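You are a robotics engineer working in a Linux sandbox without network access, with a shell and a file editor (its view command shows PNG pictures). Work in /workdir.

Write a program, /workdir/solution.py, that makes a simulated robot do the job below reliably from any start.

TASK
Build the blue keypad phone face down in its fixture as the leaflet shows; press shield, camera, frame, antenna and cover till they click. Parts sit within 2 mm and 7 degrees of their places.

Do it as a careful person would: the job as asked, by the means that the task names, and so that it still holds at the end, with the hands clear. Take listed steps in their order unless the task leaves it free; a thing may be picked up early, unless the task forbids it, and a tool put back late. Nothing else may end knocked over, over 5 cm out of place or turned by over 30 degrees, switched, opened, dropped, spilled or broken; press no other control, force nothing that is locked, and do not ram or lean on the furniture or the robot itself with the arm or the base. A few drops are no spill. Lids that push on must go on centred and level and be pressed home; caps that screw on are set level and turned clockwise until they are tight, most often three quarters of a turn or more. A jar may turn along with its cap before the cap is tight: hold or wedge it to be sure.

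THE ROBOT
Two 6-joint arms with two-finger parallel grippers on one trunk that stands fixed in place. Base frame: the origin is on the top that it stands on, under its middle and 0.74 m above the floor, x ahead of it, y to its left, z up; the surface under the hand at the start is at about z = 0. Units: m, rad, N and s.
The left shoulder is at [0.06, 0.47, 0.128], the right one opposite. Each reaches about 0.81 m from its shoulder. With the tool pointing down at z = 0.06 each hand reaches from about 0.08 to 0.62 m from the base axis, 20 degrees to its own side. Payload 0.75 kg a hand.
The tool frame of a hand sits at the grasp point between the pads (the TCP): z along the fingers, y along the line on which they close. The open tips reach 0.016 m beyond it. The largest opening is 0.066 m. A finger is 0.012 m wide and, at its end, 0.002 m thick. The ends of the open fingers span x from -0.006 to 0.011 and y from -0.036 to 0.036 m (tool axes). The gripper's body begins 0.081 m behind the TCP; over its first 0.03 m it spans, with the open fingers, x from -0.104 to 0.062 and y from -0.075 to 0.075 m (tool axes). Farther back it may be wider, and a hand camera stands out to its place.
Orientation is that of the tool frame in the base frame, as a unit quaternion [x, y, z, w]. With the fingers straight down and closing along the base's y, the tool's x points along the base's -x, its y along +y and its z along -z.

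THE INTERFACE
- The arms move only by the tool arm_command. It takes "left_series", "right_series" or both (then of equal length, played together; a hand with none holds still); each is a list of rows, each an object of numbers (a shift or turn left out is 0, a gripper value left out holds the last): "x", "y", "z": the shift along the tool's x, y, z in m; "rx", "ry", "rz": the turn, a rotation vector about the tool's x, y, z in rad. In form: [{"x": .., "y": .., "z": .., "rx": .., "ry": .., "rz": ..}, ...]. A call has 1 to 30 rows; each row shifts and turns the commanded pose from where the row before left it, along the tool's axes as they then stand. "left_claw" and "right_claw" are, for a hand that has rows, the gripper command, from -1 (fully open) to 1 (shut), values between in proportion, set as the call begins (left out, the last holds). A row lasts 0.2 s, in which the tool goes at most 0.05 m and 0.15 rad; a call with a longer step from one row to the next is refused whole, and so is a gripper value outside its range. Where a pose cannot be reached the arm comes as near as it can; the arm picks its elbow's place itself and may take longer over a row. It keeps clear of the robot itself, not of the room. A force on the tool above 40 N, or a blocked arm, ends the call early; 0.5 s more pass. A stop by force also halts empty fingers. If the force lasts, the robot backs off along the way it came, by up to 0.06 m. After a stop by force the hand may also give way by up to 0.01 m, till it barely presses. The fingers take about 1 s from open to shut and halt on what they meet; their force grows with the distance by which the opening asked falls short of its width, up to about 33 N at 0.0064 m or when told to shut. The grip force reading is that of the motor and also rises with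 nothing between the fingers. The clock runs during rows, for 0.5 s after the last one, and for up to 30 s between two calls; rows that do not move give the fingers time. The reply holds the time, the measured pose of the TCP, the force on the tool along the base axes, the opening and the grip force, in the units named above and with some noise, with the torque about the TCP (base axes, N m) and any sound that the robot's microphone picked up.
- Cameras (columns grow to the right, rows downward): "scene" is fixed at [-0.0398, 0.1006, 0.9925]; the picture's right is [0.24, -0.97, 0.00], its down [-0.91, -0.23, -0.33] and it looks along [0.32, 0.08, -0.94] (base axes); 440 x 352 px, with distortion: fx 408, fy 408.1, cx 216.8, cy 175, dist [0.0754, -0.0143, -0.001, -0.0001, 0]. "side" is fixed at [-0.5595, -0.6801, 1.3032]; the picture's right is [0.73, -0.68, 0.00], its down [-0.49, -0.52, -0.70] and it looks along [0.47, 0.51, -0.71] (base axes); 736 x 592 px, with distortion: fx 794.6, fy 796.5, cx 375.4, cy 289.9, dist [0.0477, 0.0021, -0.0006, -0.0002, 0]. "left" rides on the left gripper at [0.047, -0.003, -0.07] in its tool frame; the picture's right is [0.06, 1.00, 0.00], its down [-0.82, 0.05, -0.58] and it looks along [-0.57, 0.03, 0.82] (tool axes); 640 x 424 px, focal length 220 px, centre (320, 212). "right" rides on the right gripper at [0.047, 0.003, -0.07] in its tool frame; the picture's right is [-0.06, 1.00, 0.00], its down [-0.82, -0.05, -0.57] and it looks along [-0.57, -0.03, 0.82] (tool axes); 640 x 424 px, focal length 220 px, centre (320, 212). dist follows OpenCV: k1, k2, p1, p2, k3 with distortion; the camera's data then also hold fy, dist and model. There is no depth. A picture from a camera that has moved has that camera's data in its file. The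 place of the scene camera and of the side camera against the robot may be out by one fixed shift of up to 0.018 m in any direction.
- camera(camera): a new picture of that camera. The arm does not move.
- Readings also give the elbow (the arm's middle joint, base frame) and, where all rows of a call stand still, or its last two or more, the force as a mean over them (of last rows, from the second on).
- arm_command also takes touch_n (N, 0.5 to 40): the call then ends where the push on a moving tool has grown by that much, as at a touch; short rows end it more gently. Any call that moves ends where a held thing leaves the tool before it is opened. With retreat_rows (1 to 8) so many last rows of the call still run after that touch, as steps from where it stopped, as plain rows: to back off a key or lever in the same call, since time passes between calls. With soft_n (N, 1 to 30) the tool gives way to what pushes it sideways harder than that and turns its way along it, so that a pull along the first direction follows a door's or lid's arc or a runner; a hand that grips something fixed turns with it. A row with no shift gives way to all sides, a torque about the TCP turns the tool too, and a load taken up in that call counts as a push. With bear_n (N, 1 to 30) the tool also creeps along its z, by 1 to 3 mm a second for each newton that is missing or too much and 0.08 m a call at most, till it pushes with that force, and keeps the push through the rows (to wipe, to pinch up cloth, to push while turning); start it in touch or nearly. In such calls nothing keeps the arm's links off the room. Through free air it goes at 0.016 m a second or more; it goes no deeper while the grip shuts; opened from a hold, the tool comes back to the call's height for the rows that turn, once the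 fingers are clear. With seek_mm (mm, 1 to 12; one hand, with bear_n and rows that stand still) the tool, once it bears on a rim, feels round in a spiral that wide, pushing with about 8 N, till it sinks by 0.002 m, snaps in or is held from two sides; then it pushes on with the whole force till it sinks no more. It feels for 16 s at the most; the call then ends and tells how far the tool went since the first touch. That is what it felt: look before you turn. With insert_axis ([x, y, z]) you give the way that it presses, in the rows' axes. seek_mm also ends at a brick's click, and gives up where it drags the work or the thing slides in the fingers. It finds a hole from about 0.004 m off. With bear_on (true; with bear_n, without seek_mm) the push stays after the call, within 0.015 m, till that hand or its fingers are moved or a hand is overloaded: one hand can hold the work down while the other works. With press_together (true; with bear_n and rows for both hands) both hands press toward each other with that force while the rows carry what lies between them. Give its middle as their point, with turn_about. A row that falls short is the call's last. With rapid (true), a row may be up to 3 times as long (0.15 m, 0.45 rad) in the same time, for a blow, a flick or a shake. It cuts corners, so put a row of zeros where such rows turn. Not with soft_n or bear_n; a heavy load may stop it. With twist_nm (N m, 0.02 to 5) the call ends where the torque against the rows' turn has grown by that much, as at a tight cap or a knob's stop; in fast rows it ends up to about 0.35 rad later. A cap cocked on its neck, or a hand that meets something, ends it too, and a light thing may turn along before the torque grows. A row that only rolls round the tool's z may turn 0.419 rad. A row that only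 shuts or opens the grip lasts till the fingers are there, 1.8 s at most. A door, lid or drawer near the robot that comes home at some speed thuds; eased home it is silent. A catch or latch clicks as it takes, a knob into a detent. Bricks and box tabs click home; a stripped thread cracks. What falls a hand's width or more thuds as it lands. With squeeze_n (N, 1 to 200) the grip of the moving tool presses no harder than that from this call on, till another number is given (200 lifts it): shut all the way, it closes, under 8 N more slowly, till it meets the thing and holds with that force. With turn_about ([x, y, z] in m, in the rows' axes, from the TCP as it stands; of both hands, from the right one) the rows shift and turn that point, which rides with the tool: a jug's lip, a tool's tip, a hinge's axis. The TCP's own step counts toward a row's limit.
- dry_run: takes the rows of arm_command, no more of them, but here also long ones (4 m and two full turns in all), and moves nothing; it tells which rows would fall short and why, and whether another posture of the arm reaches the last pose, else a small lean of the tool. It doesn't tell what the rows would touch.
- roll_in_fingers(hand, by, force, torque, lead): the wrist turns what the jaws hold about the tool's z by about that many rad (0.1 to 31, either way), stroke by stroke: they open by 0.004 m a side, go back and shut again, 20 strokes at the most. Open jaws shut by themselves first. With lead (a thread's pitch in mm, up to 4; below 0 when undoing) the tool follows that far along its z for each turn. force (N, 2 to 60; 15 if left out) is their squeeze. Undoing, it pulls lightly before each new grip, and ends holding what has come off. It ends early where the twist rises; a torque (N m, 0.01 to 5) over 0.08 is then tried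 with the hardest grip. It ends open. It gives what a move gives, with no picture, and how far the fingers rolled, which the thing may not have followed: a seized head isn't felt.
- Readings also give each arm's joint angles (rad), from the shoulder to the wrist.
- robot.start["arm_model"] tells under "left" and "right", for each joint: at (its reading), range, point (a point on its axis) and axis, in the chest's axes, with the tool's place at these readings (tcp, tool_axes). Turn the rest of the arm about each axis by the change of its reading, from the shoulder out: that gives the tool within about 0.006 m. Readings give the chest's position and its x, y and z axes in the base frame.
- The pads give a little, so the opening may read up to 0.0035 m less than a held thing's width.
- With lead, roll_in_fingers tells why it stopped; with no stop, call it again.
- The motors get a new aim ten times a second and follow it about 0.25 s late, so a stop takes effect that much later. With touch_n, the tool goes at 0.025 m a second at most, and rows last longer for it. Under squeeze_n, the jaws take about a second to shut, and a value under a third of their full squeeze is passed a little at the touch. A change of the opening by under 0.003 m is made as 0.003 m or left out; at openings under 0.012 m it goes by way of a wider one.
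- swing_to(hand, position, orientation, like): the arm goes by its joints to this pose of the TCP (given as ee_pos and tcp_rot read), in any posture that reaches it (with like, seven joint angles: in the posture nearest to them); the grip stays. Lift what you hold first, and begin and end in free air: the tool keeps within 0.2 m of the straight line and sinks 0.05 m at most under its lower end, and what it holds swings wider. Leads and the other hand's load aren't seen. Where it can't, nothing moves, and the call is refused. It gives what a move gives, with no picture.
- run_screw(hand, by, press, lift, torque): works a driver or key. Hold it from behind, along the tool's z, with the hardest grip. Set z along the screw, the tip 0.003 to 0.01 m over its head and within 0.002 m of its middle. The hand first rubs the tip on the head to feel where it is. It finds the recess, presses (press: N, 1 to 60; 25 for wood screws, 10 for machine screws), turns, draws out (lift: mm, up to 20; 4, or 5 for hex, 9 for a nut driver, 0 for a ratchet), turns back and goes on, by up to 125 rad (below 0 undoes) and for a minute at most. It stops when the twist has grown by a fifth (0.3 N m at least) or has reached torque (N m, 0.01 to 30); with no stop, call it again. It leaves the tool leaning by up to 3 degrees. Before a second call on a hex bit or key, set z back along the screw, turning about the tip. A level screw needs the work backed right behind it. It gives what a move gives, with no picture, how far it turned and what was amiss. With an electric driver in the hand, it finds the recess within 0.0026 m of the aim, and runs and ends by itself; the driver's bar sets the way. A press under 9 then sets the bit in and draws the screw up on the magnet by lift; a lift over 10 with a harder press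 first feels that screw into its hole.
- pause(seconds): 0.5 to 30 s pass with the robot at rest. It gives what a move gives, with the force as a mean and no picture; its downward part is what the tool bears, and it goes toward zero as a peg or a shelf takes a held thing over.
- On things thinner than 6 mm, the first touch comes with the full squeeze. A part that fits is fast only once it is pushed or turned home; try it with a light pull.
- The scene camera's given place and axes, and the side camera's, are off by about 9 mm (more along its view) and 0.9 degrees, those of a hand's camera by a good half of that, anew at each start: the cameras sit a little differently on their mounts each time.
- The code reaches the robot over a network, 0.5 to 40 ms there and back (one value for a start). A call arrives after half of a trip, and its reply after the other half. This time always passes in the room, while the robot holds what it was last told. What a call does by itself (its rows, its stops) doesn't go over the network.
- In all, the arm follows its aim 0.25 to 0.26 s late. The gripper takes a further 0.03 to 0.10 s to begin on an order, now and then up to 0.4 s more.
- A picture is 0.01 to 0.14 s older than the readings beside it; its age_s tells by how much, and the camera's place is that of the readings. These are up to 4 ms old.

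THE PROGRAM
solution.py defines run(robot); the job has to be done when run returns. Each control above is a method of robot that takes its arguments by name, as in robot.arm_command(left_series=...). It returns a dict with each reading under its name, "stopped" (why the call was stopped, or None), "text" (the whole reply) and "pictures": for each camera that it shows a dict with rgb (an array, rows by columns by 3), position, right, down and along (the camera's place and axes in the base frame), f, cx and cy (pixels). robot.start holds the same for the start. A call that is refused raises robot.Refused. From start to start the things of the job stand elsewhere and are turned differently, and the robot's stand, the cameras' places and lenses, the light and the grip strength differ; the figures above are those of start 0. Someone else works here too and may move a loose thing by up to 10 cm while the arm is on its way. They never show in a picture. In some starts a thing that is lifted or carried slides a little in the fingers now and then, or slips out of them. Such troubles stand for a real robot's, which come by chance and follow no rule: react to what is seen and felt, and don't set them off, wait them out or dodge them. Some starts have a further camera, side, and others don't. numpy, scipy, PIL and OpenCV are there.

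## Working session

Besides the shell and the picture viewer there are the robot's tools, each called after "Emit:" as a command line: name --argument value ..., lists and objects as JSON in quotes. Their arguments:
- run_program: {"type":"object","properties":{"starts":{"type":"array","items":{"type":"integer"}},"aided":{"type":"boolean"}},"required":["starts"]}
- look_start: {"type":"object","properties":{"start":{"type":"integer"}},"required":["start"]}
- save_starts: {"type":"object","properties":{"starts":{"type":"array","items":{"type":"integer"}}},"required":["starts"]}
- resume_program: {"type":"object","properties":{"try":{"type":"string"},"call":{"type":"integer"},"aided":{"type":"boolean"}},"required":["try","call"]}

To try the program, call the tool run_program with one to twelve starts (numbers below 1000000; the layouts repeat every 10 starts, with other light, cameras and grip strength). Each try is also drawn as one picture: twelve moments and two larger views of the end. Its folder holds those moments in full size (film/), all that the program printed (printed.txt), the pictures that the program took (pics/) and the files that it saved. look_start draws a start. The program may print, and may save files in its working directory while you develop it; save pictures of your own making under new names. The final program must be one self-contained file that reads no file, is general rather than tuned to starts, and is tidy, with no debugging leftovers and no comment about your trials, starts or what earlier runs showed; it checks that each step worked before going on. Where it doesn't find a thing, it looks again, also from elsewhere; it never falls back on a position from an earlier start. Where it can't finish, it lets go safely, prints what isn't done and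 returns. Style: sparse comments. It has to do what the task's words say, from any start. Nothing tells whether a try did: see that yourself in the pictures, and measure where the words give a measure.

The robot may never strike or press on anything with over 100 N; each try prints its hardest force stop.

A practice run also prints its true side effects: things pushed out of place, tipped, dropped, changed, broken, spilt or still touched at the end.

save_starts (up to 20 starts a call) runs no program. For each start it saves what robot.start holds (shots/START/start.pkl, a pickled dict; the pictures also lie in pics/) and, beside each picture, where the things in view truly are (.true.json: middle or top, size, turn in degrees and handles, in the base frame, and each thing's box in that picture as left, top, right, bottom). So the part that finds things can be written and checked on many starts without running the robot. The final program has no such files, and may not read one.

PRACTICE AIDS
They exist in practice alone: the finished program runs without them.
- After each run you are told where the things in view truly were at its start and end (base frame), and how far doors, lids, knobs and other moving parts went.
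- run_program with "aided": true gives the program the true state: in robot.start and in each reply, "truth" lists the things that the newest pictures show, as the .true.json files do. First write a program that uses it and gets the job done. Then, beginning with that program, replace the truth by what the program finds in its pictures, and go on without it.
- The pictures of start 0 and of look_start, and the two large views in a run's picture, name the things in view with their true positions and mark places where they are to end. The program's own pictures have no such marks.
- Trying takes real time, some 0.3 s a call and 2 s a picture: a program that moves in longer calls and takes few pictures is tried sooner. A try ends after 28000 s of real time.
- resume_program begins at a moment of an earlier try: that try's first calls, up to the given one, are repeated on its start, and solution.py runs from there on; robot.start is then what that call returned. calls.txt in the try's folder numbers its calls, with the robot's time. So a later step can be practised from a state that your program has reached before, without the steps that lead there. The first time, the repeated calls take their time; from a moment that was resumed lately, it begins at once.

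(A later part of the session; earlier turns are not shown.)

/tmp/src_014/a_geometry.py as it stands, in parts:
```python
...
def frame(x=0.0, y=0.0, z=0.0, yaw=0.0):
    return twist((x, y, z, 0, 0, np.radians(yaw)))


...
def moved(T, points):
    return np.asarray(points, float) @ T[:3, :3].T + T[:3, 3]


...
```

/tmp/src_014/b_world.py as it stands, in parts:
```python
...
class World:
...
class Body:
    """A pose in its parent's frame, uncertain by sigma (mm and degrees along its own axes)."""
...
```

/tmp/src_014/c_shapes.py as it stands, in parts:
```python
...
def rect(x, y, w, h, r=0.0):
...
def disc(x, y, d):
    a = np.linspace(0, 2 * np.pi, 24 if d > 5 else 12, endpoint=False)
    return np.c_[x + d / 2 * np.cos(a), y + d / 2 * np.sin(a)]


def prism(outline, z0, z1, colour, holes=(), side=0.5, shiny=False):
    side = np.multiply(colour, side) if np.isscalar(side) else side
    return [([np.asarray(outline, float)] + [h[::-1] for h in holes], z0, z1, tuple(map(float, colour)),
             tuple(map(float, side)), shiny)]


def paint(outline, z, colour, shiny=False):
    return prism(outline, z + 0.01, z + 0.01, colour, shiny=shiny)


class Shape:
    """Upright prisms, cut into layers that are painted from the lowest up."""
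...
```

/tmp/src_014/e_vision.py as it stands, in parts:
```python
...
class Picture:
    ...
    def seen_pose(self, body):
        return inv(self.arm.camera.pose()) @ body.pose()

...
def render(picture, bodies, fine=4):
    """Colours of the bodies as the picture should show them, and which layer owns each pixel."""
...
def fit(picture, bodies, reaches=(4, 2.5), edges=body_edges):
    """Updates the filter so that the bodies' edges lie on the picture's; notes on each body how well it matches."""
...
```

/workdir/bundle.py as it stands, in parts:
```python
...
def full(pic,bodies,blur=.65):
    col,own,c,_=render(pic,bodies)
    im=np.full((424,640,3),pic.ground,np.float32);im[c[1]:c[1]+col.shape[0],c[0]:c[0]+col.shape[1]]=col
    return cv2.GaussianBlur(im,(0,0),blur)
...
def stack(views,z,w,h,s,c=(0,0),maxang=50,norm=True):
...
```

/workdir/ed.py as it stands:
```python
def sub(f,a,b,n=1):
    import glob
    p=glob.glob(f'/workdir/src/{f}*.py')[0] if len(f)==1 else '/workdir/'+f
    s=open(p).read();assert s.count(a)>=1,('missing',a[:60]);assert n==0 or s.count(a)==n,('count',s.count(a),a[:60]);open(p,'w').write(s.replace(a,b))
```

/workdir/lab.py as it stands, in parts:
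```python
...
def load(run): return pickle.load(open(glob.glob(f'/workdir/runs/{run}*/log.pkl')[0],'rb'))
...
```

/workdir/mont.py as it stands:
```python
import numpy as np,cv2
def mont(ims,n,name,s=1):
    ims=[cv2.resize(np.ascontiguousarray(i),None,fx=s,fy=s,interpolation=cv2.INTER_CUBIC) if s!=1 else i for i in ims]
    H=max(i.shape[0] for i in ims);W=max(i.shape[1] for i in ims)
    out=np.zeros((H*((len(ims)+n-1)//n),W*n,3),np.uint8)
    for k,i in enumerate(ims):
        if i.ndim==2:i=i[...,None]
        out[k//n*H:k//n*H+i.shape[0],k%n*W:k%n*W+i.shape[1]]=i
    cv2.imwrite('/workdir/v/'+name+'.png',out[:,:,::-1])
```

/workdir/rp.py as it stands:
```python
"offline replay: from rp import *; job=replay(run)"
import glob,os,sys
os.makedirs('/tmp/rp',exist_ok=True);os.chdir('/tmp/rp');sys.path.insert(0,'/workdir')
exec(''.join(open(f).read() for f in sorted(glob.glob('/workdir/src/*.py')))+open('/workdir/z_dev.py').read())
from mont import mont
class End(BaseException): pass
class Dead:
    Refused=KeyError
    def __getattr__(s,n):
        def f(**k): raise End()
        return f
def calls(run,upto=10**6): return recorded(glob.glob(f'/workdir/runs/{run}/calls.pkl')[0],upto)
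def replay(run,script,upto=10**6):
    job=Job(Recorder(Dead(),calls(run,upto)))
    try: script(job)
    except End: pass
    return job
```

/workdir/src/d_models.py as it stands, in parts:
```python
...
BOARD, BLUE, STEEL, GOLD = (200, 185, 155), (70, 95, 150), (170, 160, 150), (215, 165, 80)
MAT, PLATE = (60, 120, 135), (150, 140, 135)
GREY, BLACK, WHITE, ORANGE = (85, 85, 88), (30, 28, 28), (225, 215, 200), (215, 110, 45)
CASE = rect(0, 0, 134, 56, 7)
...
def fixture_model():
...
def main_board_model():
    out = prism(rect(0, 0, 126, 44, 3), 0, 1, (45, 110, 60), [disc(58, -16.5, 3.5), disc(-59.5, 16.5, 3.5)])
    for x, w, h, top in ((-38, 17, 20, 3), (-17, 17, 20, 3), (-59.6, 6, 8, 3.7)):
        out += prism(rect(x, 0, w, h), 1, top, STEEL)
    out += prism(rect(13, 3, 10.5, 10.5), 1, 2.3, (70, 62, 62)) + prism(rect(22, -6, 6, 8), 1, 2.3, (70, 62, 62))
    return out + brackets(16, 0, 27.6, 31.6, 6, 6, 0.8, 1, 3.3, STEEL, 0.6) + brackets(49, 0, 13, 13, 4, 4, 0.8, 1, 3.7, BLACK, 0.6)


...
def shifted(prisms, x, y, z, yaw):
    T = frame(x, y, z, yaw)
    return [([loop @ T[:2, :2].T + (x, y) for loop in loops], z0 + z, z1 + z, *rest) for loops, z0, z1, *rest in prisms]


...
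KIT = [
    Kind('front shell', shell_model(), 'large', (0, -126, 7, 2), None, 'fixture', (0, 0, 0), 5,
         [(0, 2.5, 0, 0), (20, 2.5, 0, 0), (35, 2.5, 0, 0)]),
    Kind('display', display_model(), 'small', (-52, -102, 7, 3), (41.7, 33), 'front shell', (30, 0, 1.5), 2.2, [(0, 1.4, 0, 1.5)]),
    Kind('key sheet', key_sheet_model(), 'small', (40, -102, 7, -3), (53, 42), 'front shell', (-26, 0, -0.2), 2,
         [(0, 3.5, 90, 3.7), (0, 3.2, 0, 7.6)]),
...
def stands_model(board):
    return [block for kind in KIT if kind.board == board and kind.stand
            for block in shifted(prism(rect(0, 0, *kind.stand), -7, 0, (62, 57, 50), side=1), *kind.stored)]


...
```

Emit:
run_program --starts '[5]' --aided true

```text
start 5: the program ran to its end; ended at 107 s after 107 calls; force stops 0; side effects: none; picture: runs/019_start5/film.png
truly, at the start (base frame, m): front shell middle [0.222, 0.368, 0.018], turned -97.0 degrees; green main board middle [0.305, 0.355, 0.015], turned -101.0 degrees; display module middle [0.246, 0.024, 0.015], turned -90.0 degrees; key sheet middle [0.24, -0.068, 0.016], turned -96.0 degrees; earpiece middle [0.314, 0.034, 0.015], turned -93.0 degrees; microphone middle [0.312, -0.01, 0.015], turned -93.0 degrees; ringer speaker middle [0.374, 0.026, 0.016], turned -93.0 degrees; vibration motor middle [0.371, -0.03, 0.016], turned -93.0 degrees; torch lamp middle [0.368, -0.08, 0.016], turned -93.0 degrees; white battery middle [0.439, -0.066, 0.016], turned -90.0 degrees; shield can middle [0.309, -0.06, 0.015], turned -89.0 degrees; camera module middle [0.306, -0.108, 0.018], turned -93.0 degrees; inner frame middle [0.388, 0.342, 0.011], turned -98.0 degrees; antenna block middle [0.444, 0.022, 0.016],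 turned -96.0 degrees; back cover middle [0.471, 0.329, 0.011], turned -100.0 degrees; parts board middle [0.345, -0.034, 0.007], turned -93.0 degrees
truly, at the end (base frame, m): front shell middle [0.222, 0.368, 0.018], turned -97.0 degrees; green main board middle [0.305, 0.355, 0.015], turned -101.0 degrees; display module middle [0.246, 0.024, 0.015], turned -90.0 degrees; key sheet middle [0.24, -0.068, 0.016], turned -96.0 degrees; earpiece middle [0.314, 0.034, 0.015], turned -93.0 degrees; microphone middle [0.312, -0.01, 0.015], turned -93.0 degrees; ringer speaker middle [0.374, 0.026, 0.016], turned -93.0 degrees; vibration motor middle [0.371, -0.03, 0.016], turned -93.0 degrees; torch lamp middle [0.368, -0.08, 0.016], turned -93.0 degrees; white battery middle [0.439, -0.066, 0.016], turned -90.0 degrees; shield can middle [0.309, -0.06, 0.015], turned -89.0 degrees; camera module middle [0.306, -0.108, 0.018], turned -93.0 degrees; inner frame middle [0.388, 0.342, 0.011], turned -98.0 degrees; antenna block middle [0.444, 0.022, 0.016], turned -96.0 degrees; back cover middle [0.471, 0.329, 0.011], turned -100.0 degrees; brown mailer left wall top middle [0.308, -0.387, 0.002], turned to 0.0 degrees (shut 90.0, open 0.0)
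truly, parts that move: brown mailer left wall top turns from 90 (shut) to 0 (open) degrees: 0 at the start, 0 to 0 on the way, 0 at the end
```

```bash
cd /workdir; grep -h '^#' runs/019_start*/dev.txt | sed 's/  */ /g; s/\[ /[/g'
```

```text
# zero rows dt 0.72 
# rad [0.4 0.4 0.3 0.2 0.2 0.1 0.1 -0.1 -0. -0. -0. -0.1 -0.2 -0.2] 
# tan [0.1 0.1 0.2 0.1 0.1 0.2 0.2 0.2 0.4 0.4 0.4 0.5 0.4 0.4] 
# z [0.5 0.5 0.5 0.5 0.4 0.4 0.4 0.4 0.4 0.4 0.4 0.4 0.4 0.4]
# pause dt 1.21 
# rad [-0.2 -0.3 -0.3 -0.4 -0.4 -0.5 -0.5 -0.5 -0.7 -0.7 -0.7 -0.7 -0.8 -0.8] 
# tan [0.4 0.5 0.5 0.6 0.6 0.6 0.6 0.6 0.5 0.5 0.5 0.5 0.5 0.5] 
# z [0.4 0.5 0.5 0.5 0.5 0.5 0.6 0.6 0.8 0.9 0.9 0.9 1. 1. ]
# picture dt 0.00 
# rad [-0.8 -0.8 -0.8 -0.8 -0.8] 
# tan [0.5 0.5 0.5 0.5 0.5] 
# z [1. 1. 1. 1. 1.]
# 5 rows dt 1.54 
# rad [-0.8 -0.8 -0.9 -0.8 -0.8 -0.8 -0.8 -0.8 -0.7 -0.7 -0.7 -0.7 -0.7 -0.7] 
# tan [0.5 0.5 0.6 0.7 0.7 0.7 0.7 0.7 0.8 0.8 0.8 0.8 0.9 0.9] 
# z [1. 1.1 1.1 1.2 1.2 1.2 1.3 1.3 1.3 1.3 1.3 1.4 1.4 1.4]
# claw dt 1.11 
# rad [-1.7 -0.3 -1.7 -0.5 -1.4 -0.3 -1.5 -1.5 -1.1 -1.7 -1.1 -1.4 -0.6 -1.1] 
# tan [1.2 0.8 1.3 0.9 1.3 0.8 1.3 0.3 1.2 0.7 0.6 0.8 0.7 0.8] 
# z [1.8 1.5 1.9 1.7 1.7 2. 1.7 1.9 1.9 2. 2. 2.1 2.3 2.3]
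# touch rows dt 0.72 
# rad [-1.1 -1.1 -1. -0.9 -0.9 -0.9 -0.8 -0.8 -0.8 -0.7 -0.7 -0.7 -0.7 -0.6] 
# tan [0.9 0.9 0.9 0.9 0.9 0.9 0.9 0.9 0.9 1. 1. 1. 1. 1. ] 
# z [2.4 2.4 2.4 2.5 2.5 2.5 2.5 2.6 2.6 2.6 2.6 2.6 2.7 2.7]
# soft rows dt 0.71 
# rad [-0.6 -0.6 -0.6 -0.6 -0.5 -0.5 -0.5 -0.5 -0.5 -0.5 -0.3 -0.3 -0.3 -0.3] 
# tan [1. 1. 1. 1. 1.1 1.1 1.1 1.1 1.1 1. 1. 1. 1. 1. ] 
# z [2.7 2.7 2.7 2.7 2.7 2.8 2.8 2.8 2.8 2.8 2.8 2.8 2.8 2.8]
# rapid rows dt 0.73 
# rad [-0.3 -0.3 -0.3 -0.3 -0.2 -0.2 -0.2 -0.2 -0.2 -0.2 -0.2 -0.2 -0.2 -0.2] 
# tan [1. 1. 1. 1.1 1.2 1.2 1.2 1.2 1.2 1.2 1.2 1.2 1.2 1.2] 
# z [2.8 2.8 2.8 2.6 2.6 2.6 2.6 2.6 2.6 2.6 2.6 2.6 2.6 2.6]
```

```bash
cd /workdir; cat > ds.py <<'EOF'
"recorded pictures with the filter's poses"
from rp import *
def looks(run):
    d={}
    with open(f'/workdir/runs/{run}/poses.pkl','rb') as f:
        while True:
            try: r=pickle.load(f)
            except EOFError: break
            d[r[0]]=dict(n=r[0],arm=r[1],cam=r[2],tool=r[3],opening=r[4],poses=r[5],bodies=r[6])
    for i,c in enumerate(calls(run)):
        if i in d: d[i]['shot']=list(c[2]['pictures'].values())[0]
    return d
def top(L,pose,box,z,s=4,gamma=.6):
    x,y=np.meshgrid(np.arange(box[0],box[1],1/s),np.arange(box[3],box[2],-1/s))
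    p=moved(inv(L['cam'])@pose,np.stack([x,y,np.full_like(x,z)],-1));sh=L['shot']
    g=np.float32(p[...,:2]/np.maximum(p[...,2:],5)*sh['f']+(sh['cx']-.5,sh['cy']-.5))
    im=cv2.remap(sh['rgb'],g,None,cv2.INTER_CUBIC);return np.uint8(255*(im/255)**gamma)
def grid(im,box,s,step=10,col=(255,0,0)):
    for x in range(int(np.ceil(box[0]/step))*step,int(box[1]),step):
        for y in range(int(np.ceil(box[2]/step))*step,int(box[3]),step):
            cv2.circle(im,(int((x-box[0])*s),int((box[3]-y)*s)),1 if x or y else 3,col,-1)
    return im
EOF
cat > t24.py <<'EOF'
from ds import *
D={**{('a',k):v for k,v in looks('017_start5').items()},**{('b',k):v for k,v in looks('017_start7').items()}}
ims=[]
for kind in KIT:
    if not kind.stand: continue
    best=[]
    for key,L in D.items():
        B=L['poses']['small']@frame(*kind.stored)
        if norm((inv(B)@L['poses'][kind.name])[:3,3])<30 or 'small' not in L['bodies']: continue
        if kind.name=='display' and any(norm((inv(B)@L['poses'][k.name])[:3,3])<30 for k in KIT): continue
        p=(inv(L['cam'])@B)[:3,3];u,v=p[:2]/p[2]*220+(320,212)
        if p[2]>40 and 20<v<165 and 20<u<620: best.append((norm(p),key))
    best.sort()
    h=max(max(kind.stand)/2+4,10);s=150/h
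    for _,key in (best[:1]+best[len(best)//4:len(best)//4+1]):
        L=D[key];box=(-h,h,-h,h);im=grid(top(L,L['poses']['small']@frame(*kind.stored),box,0,s,1),box,s,5)
        cv2.putText(im,kind.name+' %.0f'%_,(2,12),0,.45,(0,0,255));ims.append(cv2.resize(im,(300,300)))
mont(ims,6,'a')
EOF
python -W ignore t24.py
```

```text
(no output)
```

View /workdir/v/a.png

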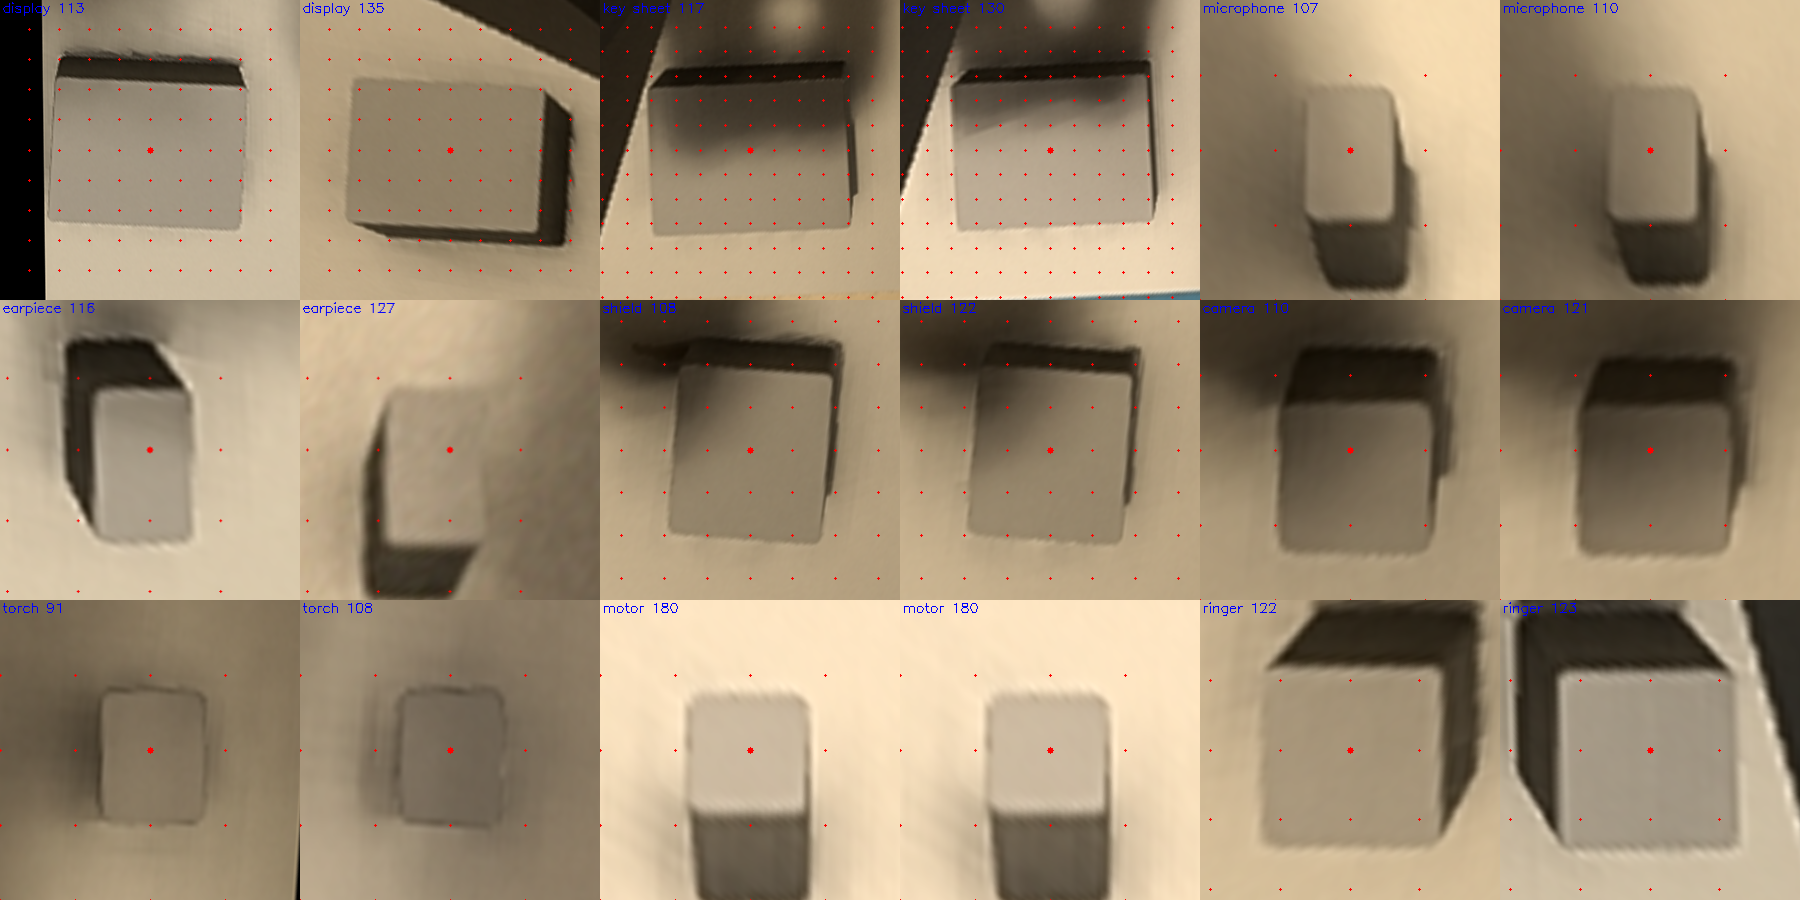

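```bash
cd /workdir; cat > t25.py <<'EOF'
from ds import *
D={**{('a',k):v for k,v in looks('017_start5').items()},**{('b',k):v for k,v in looks('017_start7').items()}}
ims=[];K={k.name:k for k in KIT}
for name in('battery','antenna'):
    kind=K[name];best=[]
    for key,L in D.items():
        B=L['poses']['small']@frame(*kind.stored[:3])
        if norm((inv(B)@L['poses'][kind.name])[:3,3])<30: continue
        p=(inv(L['cam'])@B)[:3,3];u,v=p[:2]/p[2]*220+(320,212)
        if p[2]>40 and 20<v<400 and abs(u-320)<40 and L['opening']>39: best.append((norm(p),key))
    best.sort();h=30;s=5
    for _,key in best[::max(len(best)//3,1)][:3]:
        L=D[key];box=(-h,h,-h,h);im=grid(top(L,L['poses']['small']@frame(*kind.stored[:3]),box,0,s,1),box,s,5);ims.append(im)
for name,z,h in(('camera',10.3,12),('motor',5.1,12),('microphone',3.8,12),('earpiece',3.8,12)):
    c=[]
    for key,L in D.items():
        B=L['poses'][name];p=(inv(L['cam'])@B)[:3,3];u,v=p[:2]/p[2]*220+(320,212)
        if name in L['bodies'] and 40<p[2] and norm(p)<118 and 20<v<200 and abs(u-320)<30: c.append(key)
    for key in [c[int(i)] for i in np.linspace(0,len(c)-1,6)]:
        L=D[key];box=(-h,h,-h,h);im=grid(top(L,L['poses'][name],box,z,150/h,.6),box,150/h,2);cv2.putText(im,'%s%d'%key,(2,12),0,.45,(0,255,255));ims.append(im)
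mont(ims,6,'a')
EOF
python -W ignore t25.py
```

```text
(no output)
```

View /workdir/v/a.png

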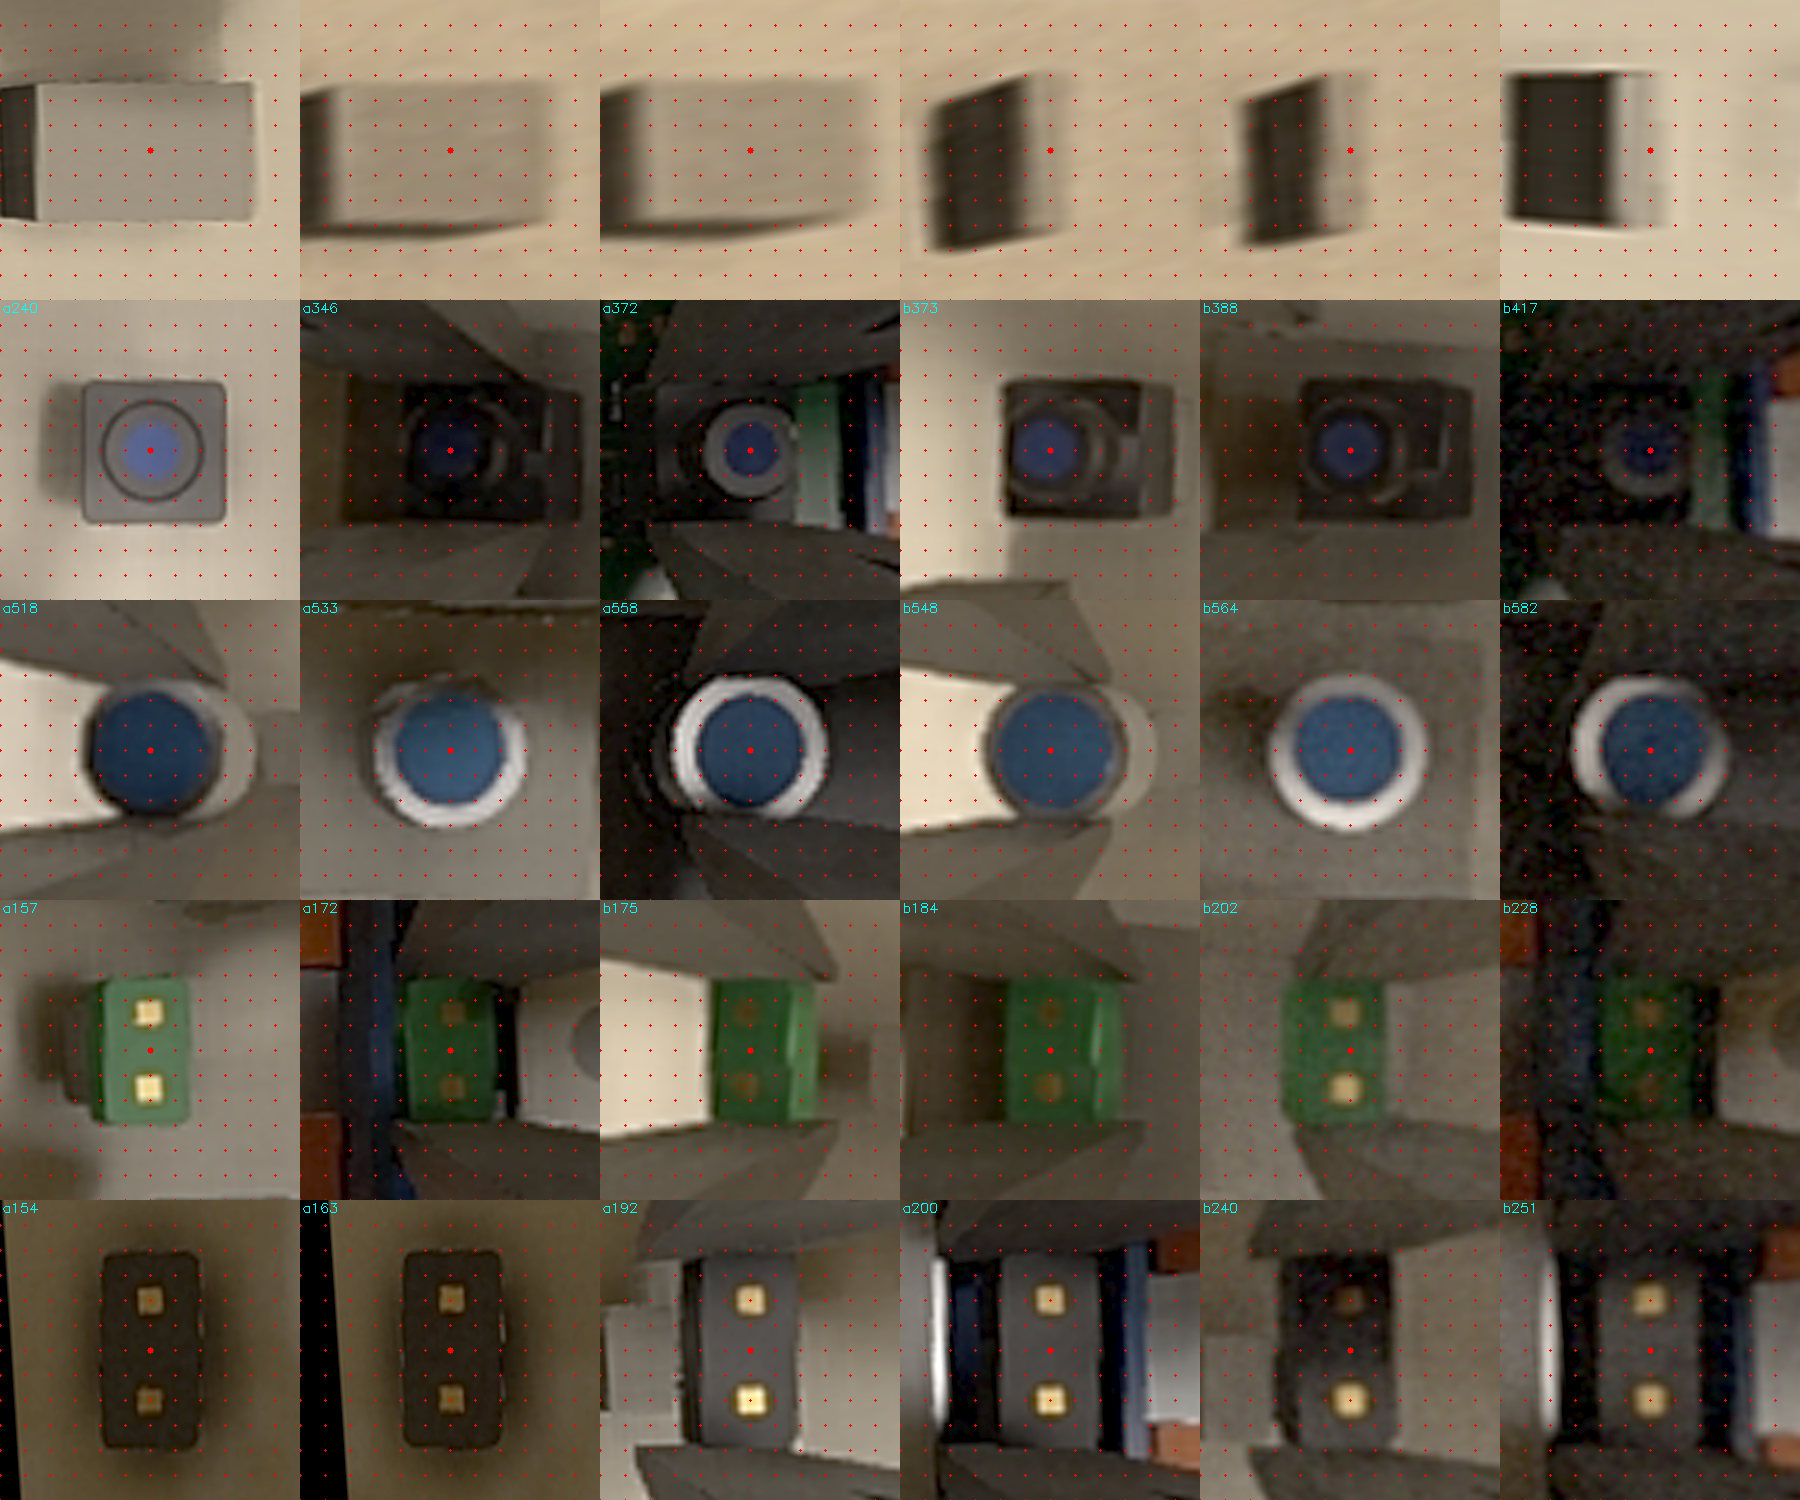

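```bash
cd /workdir; cat >> ds.py <<'EOF'
class Fake:
    def __init__(s,L,world):
        s.opening=L['opening'];s.mount=np.eye(4);s.name=L['arm']
        s.tool=Body(world,None,L['tool'],(.2,.2,.2,.05,.05,.05));s.camera=Body(world,s.tool,inv(L['tool'])@L['cam'],(.05,)*3+(.02,)*3)
    def assume(s,r): pass
def shapes():
    S={k.name:Shape(k.model) for k in KIT};S['fixture']=Shape(fixture_model(),MAT);S['small']=Shape(stands_model('small'));return S
def scene(L,S,names=None):
    w=World();pic=Picture(L['shot'],Fake(L,w))
    B={n:Body(w,None,L['poses'][n].copy(),(.3,.3,.3,.3,.3,.5),S[n]) for n in names or L['bodies']}
    return w,pic,B
EOF
cat > t26.py <<'EOF'
from ds import *
from collections import defaultdict
D=[*looks('017_start5').values(),*looks('017_start7').values()];S=shapes();M=defaultdict(list)
for L in D[::2]:
    w,pic,B=scene(L,S);fit(pic,list(B.values()),(3.5,2.5))
    for n,b in B.items():
        if b.seen>25 and (n in('small','fixture') or norm(pic.seen_pose(b)[:3,3])<135): M[n].append(b.match)
print(' | '.join('%s %d %.2f %.2f %.2f'%(n[:6],len(m),*np.percentile(m,[0,15,50])) for n,m in sorted(M.items())))
EOF
python -W ignore t26.py
cat > /tmp/e.py <<'EOF'
import sys;sys.path.insert(0,'/workdir')
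from ed import sub
for a,b in(("(41.7, 33)","(31.7, 23.5)"),("(53, 42)","(41, 30.5)"),("(5.4, 8.5)","(5.9, 8.8)"),("(5.4, 13)","(6.7, 10.8)"),("(24, 27)","(17.6, 19.6)"),("(9.5, 9.5)","(10, 10)"),("(6.5, 8.5)","(7, 9)"),("(7.5, 7.5)","(8, 8)"),("(13.5, 13.5)","(12.8, 12.8)"),("(57.7, 36.7)","(43, 27.5)"),("(9, 38.5)","(9, 31)")): sub('d',a,b)
sub('d','''    return [block for kind in KIT if kind.board == board and kind.stand
            for block in shifted(prism(rect(0, 0, *kind.stand), -7, 0, (62, 57, 50), side=1), *kind.stored)]''',
'''    return [block for kind in KIT if kind.board == board and kind.stand
            for block in prism(rect(*kind.stored[:2], *kind.stand), 0, 7, np.multiply(BOARD, 0.87), side=0.3)]''')
EOF
python /tmp/e.py; python -W ignore t26.py
cat > /tmp/e.py <<'EOF'
import sys;sys.path.insert(0,'/workdir')
from ed import sub
sub('d',"0, 3.8, colour)","0, 3.8, colour, side=0.7, shiny=True)")
sub('d',"    out = prism(rect(0, 0, 12, 12, 0.8), 0, 6.7, (66, 64, 66), side=0.6) + prism(disc(0, 0, 8), 6.7, 10.3, (62, 60, 62))\n",
"    out = prism(rect(0, 0, 12, 12, 0.8), 0, 6.7, (60, 58, 60), side=0.85) + prism(disc(0, 0, 7.6), 6.7, 10.3, (66, 64, 66), side=0.7)\n")
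sub('d',"(65, 75, 145)","(60, 70, 125)")
sub('d',"(160, 150, 138), side=0.85, shiny=True) + paint(disc(0, 0, 9), 5.1, (70, 120, 185))","(160, 150, 138), side=0.95, shiny=True) + paint(disc(0, 0, 9), 5.1, (55, 95, 150))")
EOF
python /tmp/e.py; python -W ignore t26.py
```

```text
antenn 14 0.42 0.57 0.67 | back c 7 0.16 0.63 0.74 | batter 21 0.69 0.77 0.85 | camera 29 0.20 0.25 0.43 | displa 19 0.56 0.61 0.67 | earpie 11 0.45 0.60 0.78 | fixtur 133 0.44 0.58 0.68 | front  42 0.42 0.53 0.57 | inner  27 0.45 0.59 0.64 | key sh 22 0.74 0.79 0.83 | main b 21 0.32 0.37 0.51 | microp 11 0.37 0.44 0.57 | motor 23 0.45 0.54 0.62 | ringer 14 0.66 0.73 0.80 | shield 28 0.60 0.69 0.76 | small 166 0.21 0.38 0.48 | torch 21 0.56 0.63 0.78
antenn 14 0.42 0.57 0.65 | back c 7 0.16 0.62 0.72 | batter 21 0.69 0.77 0.86 | camera 29 0.21 0.27 0.46 | displa 19 0.55 0.61 0.67 | earpie 11 0.45 0.60 0.79 | fixtur 133 0.44 0.58 0.68 | front  42 0.42 0.52 0.58 | inner  27 0.46 0.59 0.64 | key sh 22 0.74 0.79 0.83 | main b 21 0.31 0.36 0.51 | microp 12 0.22 0.30 0.58 | motor 23 0.43 0.52 0.60 | ringer 14 0.65 0.73 0.81 | shield 28 0.52 0.68 0.74 | small 165 0.49 0.68 0.82 | torch 21 0.39 0.49 0.73
antenn 14 0.42 0.57 0.65 | back c 7 0.16 0.62 0.72 | batter 21 0.69 0.77 0.86 | camera 27 0.21 0.27 0.56 | displa 19 0.55 0.61 0.67 | earpie 10 0.42 0.58 0.81 | fixtur 133 0.44 0.58 0.68 | front  42 0.42 0.52 0.58 | inner  27 0.45 0.59 0.65 | key sh 22 0.74 0.79 0.83 | main b 21 0.32 0.37 0.51 | microp 12 0.47 0.53 0.62 | motor 18 0.25 0.58 0.63 | ringer 14 0.66 0.73 0.81 | shield 28 0.52 0.68 0.74 | small 165 0.49 0.68 0.82 | torch 21 0.39 0.49 0.73
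```

```bash
cd /workdir; cat > t27.py <<'EOF'
from ds import *
D=[*looks('017_start5').values(),*looks('017_start7').values()];S=shapes();ims=[]
def show(L,n,size=330):
    w,pic,B=scene(L,S);bs=list(B.values());r=fit(pic,bs,(3.5,2.5));k=bs.index(B[n]);m=r['which']==k
    col,own,c,_=render(pic,bs);full=np.zeros((424,640,3),np.float32);full[c[1]:c[1]+len(col),c[0]:c[0]+col.shape[1]]=col
    p=r['pixels'][m];lo=p.min(0)-8;hi=p.max(0)+8;mid=(lo+hi)/2;h=(hi-lo).max()/2;s=size/2/h
    A=np.float32([[s,0,size/2-s*mid[0]],[0,s,size/2-s*mid[1]]])
    a,b=[np.uint8(255*(cv2.warpAffine(x,A,(size,size),flags=cv2.INTER_CUBIC).clip(0,255)/255)**.6) for x in(pic.rgb,full)]
    for q,g in zip(p,r['agree'][m]): cv2.circle(b,tuple(np.int32(A@np.r_[q,1])),2,(0,255,0) if g>.5 else (255,0,0),-1)
    cv2.putText(a,'%d %.2f'%(L['n'],B[n].match),(2,12),0,.45,(0,255,255));return [a,b]
for n,cnt in eval(sys.argv[1]):
    c=[]
    for L in D[::2]:
        if n in L['bodies'] and norm((inv(L['cam'])@L['poses'][n])[:3,3])<135:
            w,pic,B=scene(L,S);fit(pic,list(B.values()),(3.5,2.5))
            if B[n].seen>25: c.append((B[n].match,L))
    c.sort(key=lambda x:x[0])
    for _,L in c[:2*cnt:2]: ims+=show(L,n)
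mont(ims,6,'a')
EOF
python -W ignore t27.py "[('camera',3),('main board',3),('torch',1),('motor',1),('antenna',1),('front shell',2),('inner frame',1)]"
```

```text
(no output)
```

View /workdir/v/a.png

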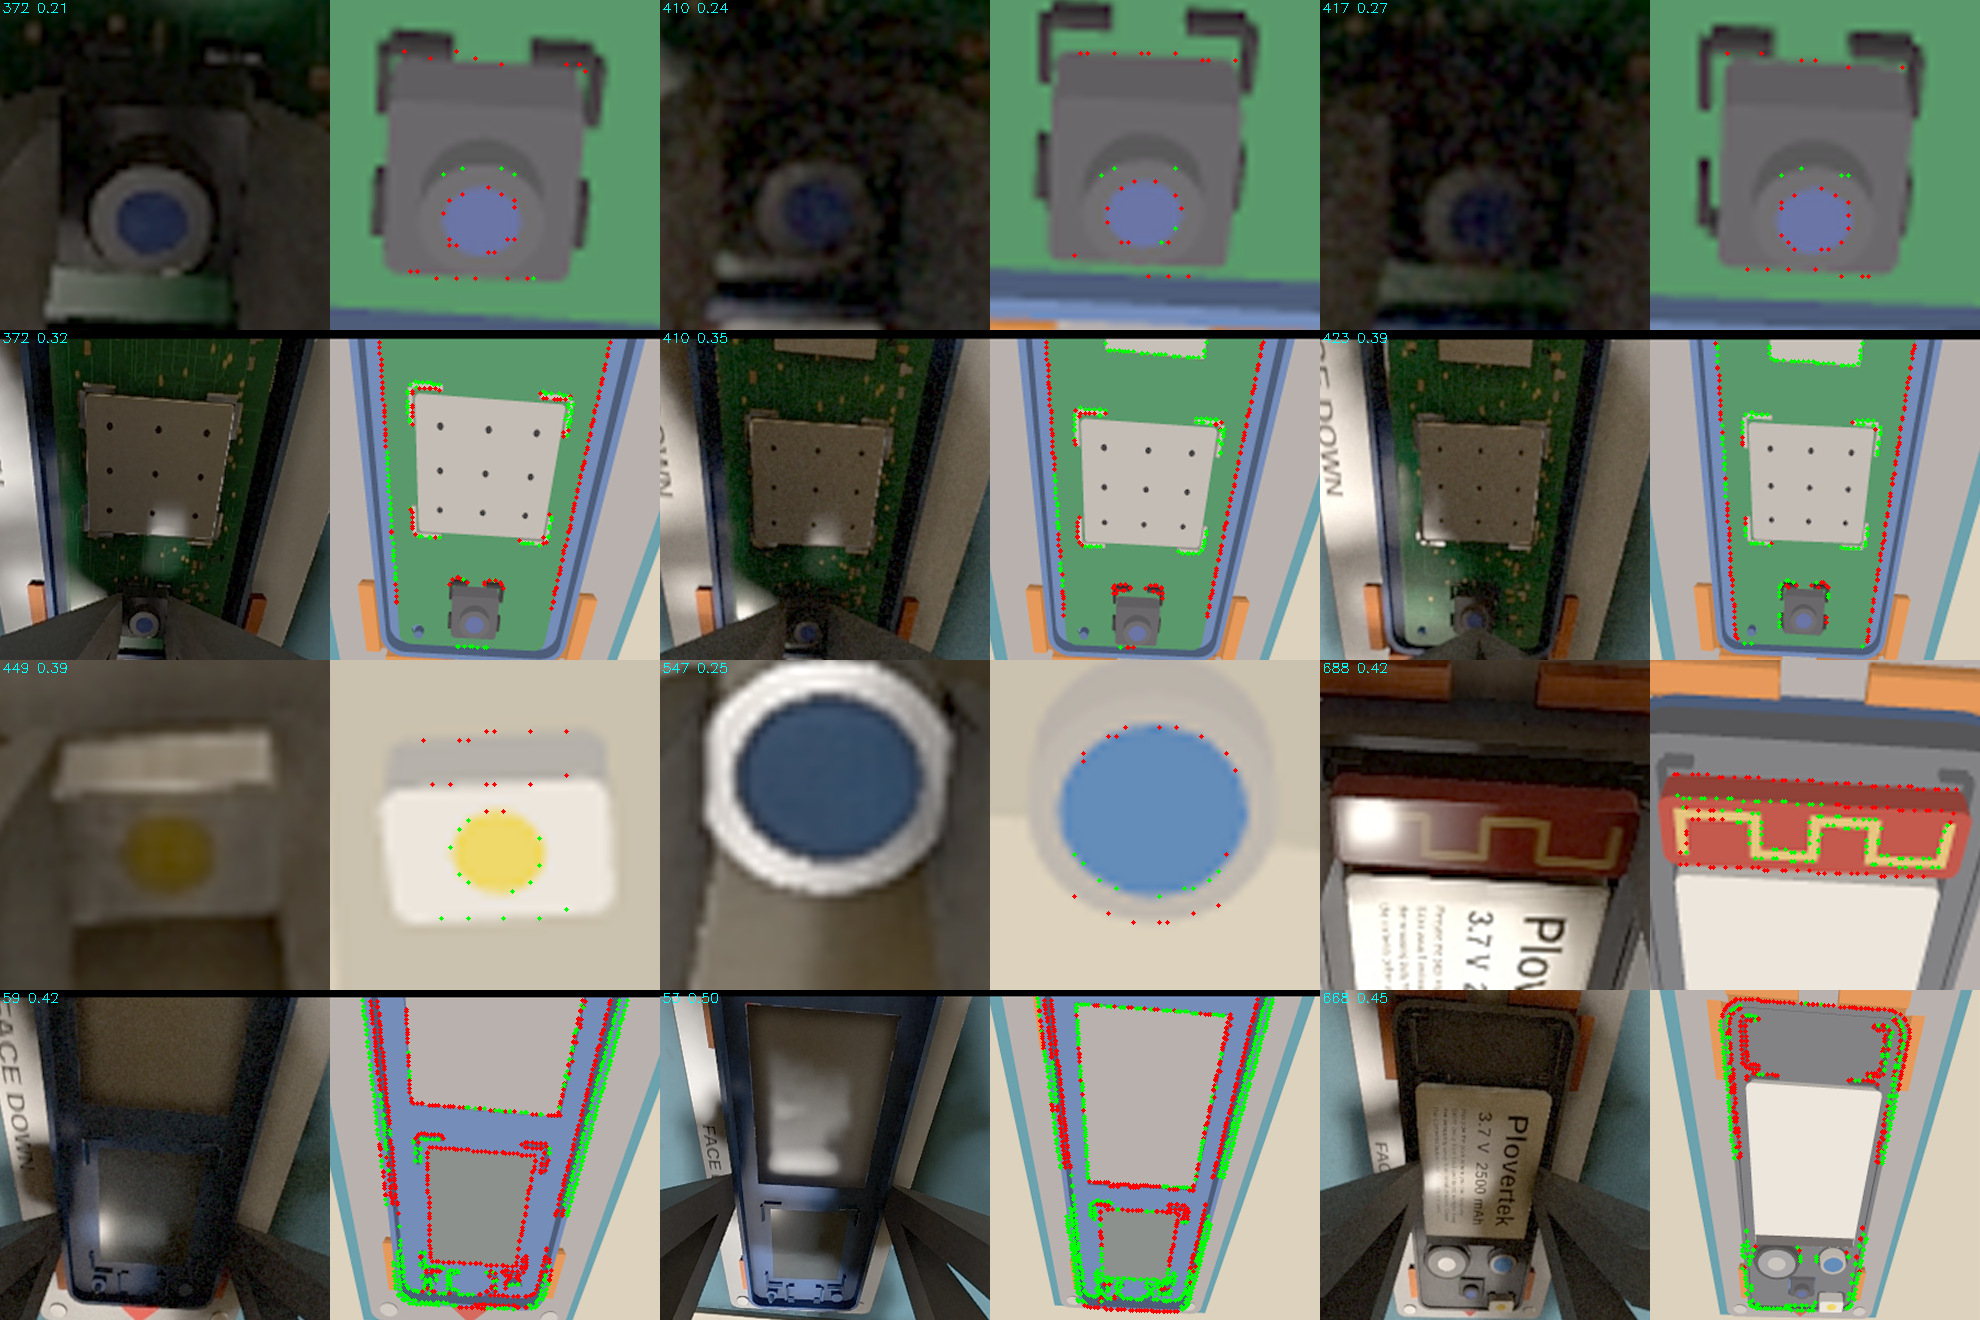

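```bash
cd /workdir; cat > /tmp/e.py <<'EOF'
import sys;sys.path.insert(0,'/workdir')
from ed import sub
sub('d',"(60, 58, 60), side=0.85) + prism(disc(0, 0, 7.6), 6.7, 10.3, (66, 64, 66), side=0.7)","(42, 40, 42), side=0.85) + prism(disc(0, 0, 7.6), 6.7, 10.3, (76, 73, 73), side=0.45)")
sub('d',"(60, 70, 125)","(48, 58, 115)")
sub('d',"(160, 150, 138), side=0.95, shiny=True)","(170, 160, 150), side=0.9, shiny=True)")
sub('d',"0, 6, WHITE, side=0.65)","0, 6, WHITE, side=0.65, shiny=True)")
sub('d',"prism(CASE, 0, 1.5, BLUE, [rect(-26, 0, 51, 41)])","prism(CASE, 0, 1.5, np.multiply(BLUE, 0.7), [rect(-26, 0, 51, 41)], 0.7)")
sub('d',"dark = np.multiply(BLUE, 0.6)","dark = np.multiply(BLUE, 0.4)")
sub('d',"(70, 95, 150), (170","(52, 70, 112), (170")
EOF
python /tmp/e.py; python -W ignore t26.py; sed -i 's/(45, 110, 60)/(40, 90, 48)/' src/d_models.py;  python -W ignore t26.py; sed -i 's/GREY, BLACK, WHITE, ORANGE = (85, 85, 88)/GREY, BLACK, WHITE, ORANGE = (70, 68, 68)/' src/d_models.py;  python -W ignore t26.py
```

```text
antenn 14 0.42 0.57 0.65 | back c 7 0.15 0.66 0.78 | batter 21 0.69 0.77 0.86 | camera 27 0.25 0.36 0.55 | displa 19 0.55 0.59 0.63 | earpie 10 0.59 0.66 0.80 | fixtur 133 0.44 0.58 0.68 | front  42 0.51 0.58 0.74 | inner  27 0.45 0.59 0.65 | key sh 22 0.71 0.78 0.83 | main b 21 0.43 0.54 0.64 | microp 12 0.47 0.53 0.61 | motor 17 0.30 0.55 0.64 | ringer 14 0.65 0.73 0.81 | shield 28 0.52 0.69 0.74 | small 164 0.45 0.68 0.82 | torch 21 0.63 0.72 0.79
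antenn 14 0.42 0.57 0.65 | back c 7 0.15 0.66 0.78 | batter 21 0.69 0.77 0.86 | camera 26 0.25 0.36 0.54 | displa 19 0.55 0.59 0.63 | earpie 10 0.59 0.66 0.80 | fixtur 133 0.44 0.58 0.68 | front  42 0.51 0.58 0.74 | inner  27 0.45 0.59 0.65 | key sh 22 0.71 0.78 0.83 | main b 21 0.41 0.48 0.60 | microp 12 0.47 0.53 0.61 | motor 17 0.30 0.55 0.64 | ringer 14 0.65 0.73 0.81 | shield 28 0.52 0.68 0.73 | small 164 0.45 0.68 0.82 | torch 21 0.63 0.72 0.79
antenn 14 0.42 0.58 0.66 | back c 7 0.15 0.66 0.78 | batter 21 0.65 0.77 0.85 | camera 26 0.19 0.36 0.55 | displa 19 0.55 0.59 0.63 | earpie 10 0.59 0.66 0.80 | fixtur 133 0.44 0.58 0.68 | front  42 0.51 0.58 0.74 | inner  27 0.46 0.60 0.64 | key sh 22 0.71 0.78 0.83 | main b 21 0.41 0.48 0.60 | microp 12 0.47 0.53 0.61 | motor 17 0.30 0.55 0.64 | ringer 14 0.65 0.71 0.82 | shield 28 0.52 0.68 0.73 | small 164 0.45 0.68 0.82 | torch 21 0.64 0.72 0.79
```

```bash
cd /workdir; sed -i 's/(40, 90, 48)/(45, 110, 60)/; s/ORANGE = (70, 68, 68)/ORANGE = (80, 79, 80)/' src/d_models.py; grep -n "45, 110, 60\|ORANGE =" src/d_models.py | cut -c1-140; python -W ignore t26.py; grep -n "rows_to_rest" src/*.py
```

```text
5:GREY, BLACK, WHITE, ORANGE = (80, 79, 80), (30, 28, 28), (225, 215, 200), (215, 110, 45)
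42:    out = prism(rect(0, 0, 126, 44, 3), 0, 1, (45, 110, 60), [disc(58, -16.5, 3.5), disc(-59.5, 16.5, 3.5)])
antenn 14 0.42 0.57 0.65 | back c 7 0.15 0.66 0.78 | batter 21 0.69 0.77 0.86 | camera 27 0.24 0.36 0.55 | displa 19 0.55 0.59 0.63 | earpie 10 0.59 0.66 0.80 | fixtur 133 0.44 0.57 0.68 | front  42 0.51 0.58 0.74 | inner  27 0.45 0.60 0.64 | key sh 22 0.71 0.78 0.83 | main b 21 0.43 0.54 0.64 | microp 12 0.47 0.53 0.61 | motor 17 0.30 0.55 0.64 | ringer 14 0.65 0.72 0.82 | shield 28 0.52 0.69 0.74 | small 164 0.45 0.68 0.82 | torch 21 0.62 0.71 0.79
src/f_arm.py:78:    def rows_to_rest(self):
src/f_arm.py:104:        return self.send(self.rows_through(path[1:]) + self.rows_to_rest())
src/f_arm.py:139:            rows = self.rows_through([high]) + [{}] + self.rows_through([(high + low) / 2, low]) + self.rows_to_rest()
```

```bash
cd /workdir; cat > t28.py <<'EOF'
from ds import *
# pictures right after the drop / move events
ims=[]
for run,ns in(('017_start7',[-2,-1]),('017_start2',[-1]),('017_start3',[-1])):
    D=looks(run);K=sorted(D)
    for n in ns: ims.append(np.uint8(255*(D[K[n]]['shot']['rgb']/255)**.7))
mont(ims,2,'a')
C=list(calls('017_start2'));print(C[-1][2]['text']);print(C[-1][1])
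C=list(calls('017_start3'));print(C[-1][2]['text'][:400])
EOF
python -W ignore t28.py | cut -c1-900
```

```text
time: 258.8
left_ee_pos: [0.1599, -0.0759, 0.0529]
left_tcp_rot: [-0.103, 0.994, -0.027, -0.008]
left_force: [0.7, -5.2, -0.1]
left_ft_torque: [0.01, -0.02, -0.03]
left_gripper_width: 0.0289
left_gripper_force: 0.2
left_joint angles: [1.382, 0.757, 0.0, 0.99, 0.021, 1.342, 1.585]
left_elbow: [0.1071, 0.225, 0.305]
right_ee_pos: [0.2593, -0.399, 0.1509]
right_tcp_rot: [-0.516, 0.856, -0.018, -0.019]
right_force: [-0.2, 0.2, -0.5]
right_ft_torque: [-0.01, 0.01, 0.03]
right_gripper_width: 0.0573
right_gripper_force: 0.0
right_joint angles: [0.382, -0.436, 0.0, 2.258, -0.042, 1.351, -0.695]
right_elbow: [-0.0071, -0.4969, 0.425]
left joints allow a turn about the tool's z of: [4.538, -1.396]
chest position: [0.0, 0.0002, 0.1279]
chest axes: [[1.0, 0.0, 0.0], [0.0, 1.0, 0.0], [0.0, 0.0, 1.0]]
stopped in row 3 (left hand): the held thing left the tool; the commanded pose is now the measured one
{'left_series': [{'x': -0.0016961430965042722, 'y': -0.0038380240432741033, 'z': -0.017132600132208436, 'rx': 0.020626879410784716, 'ry': -0.00030243838999648425, 'rz': 0.0030951008510824336}, {'x': -0.0001736514484655345, 'y': -0.00046906954514099654, 'z': -0.007208907578007455, 'rx': 0.0012684889638857858, 'ry': -7.887101145904885e-05, 'rz': 0.0013885136102466682}, {'x': -0.00017519539189697752, 'y': -0.0004734871475541098, 'z': -0.007206044336336675, 'rx': 0.0012684887759300554, 'ry': -8.271774777780527e-05, 'rz': 0.0013960489218946411}, {}, {}, {'x': 0.0018087894755883268, 'y': 0.003285450284225135, 'z': 0.01030353150125103, 'rx': -0.020456492059228566, 'ry': -4.75578211607219e-05, 'rz': -0.001820112738571363}]}
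time: 187.3
left_ee_pos: [0.3113, 0.1951, 0.0328]
left_tcp_rot: [0.018, 1.0, 0.003, 0.002]
left_force: [-0.8, -0.2, -1.2]
left_ft_torque: [-0.04, -0.09, 0.03]
left_gripper_width: 0.0185
left_gripper_force: 0.1
left_joint angles: [0.834, 0.236, 0.0, 1.951, -0.007, 0.958, 0.801]
left_elbow: [0.146, 0.375, 0.4061]
right_ee_pos: [0.26, -0.3885, 0.1547]
right_tcp_rot: [-0.493, 0.87, 0.011, 0.001]
right
```

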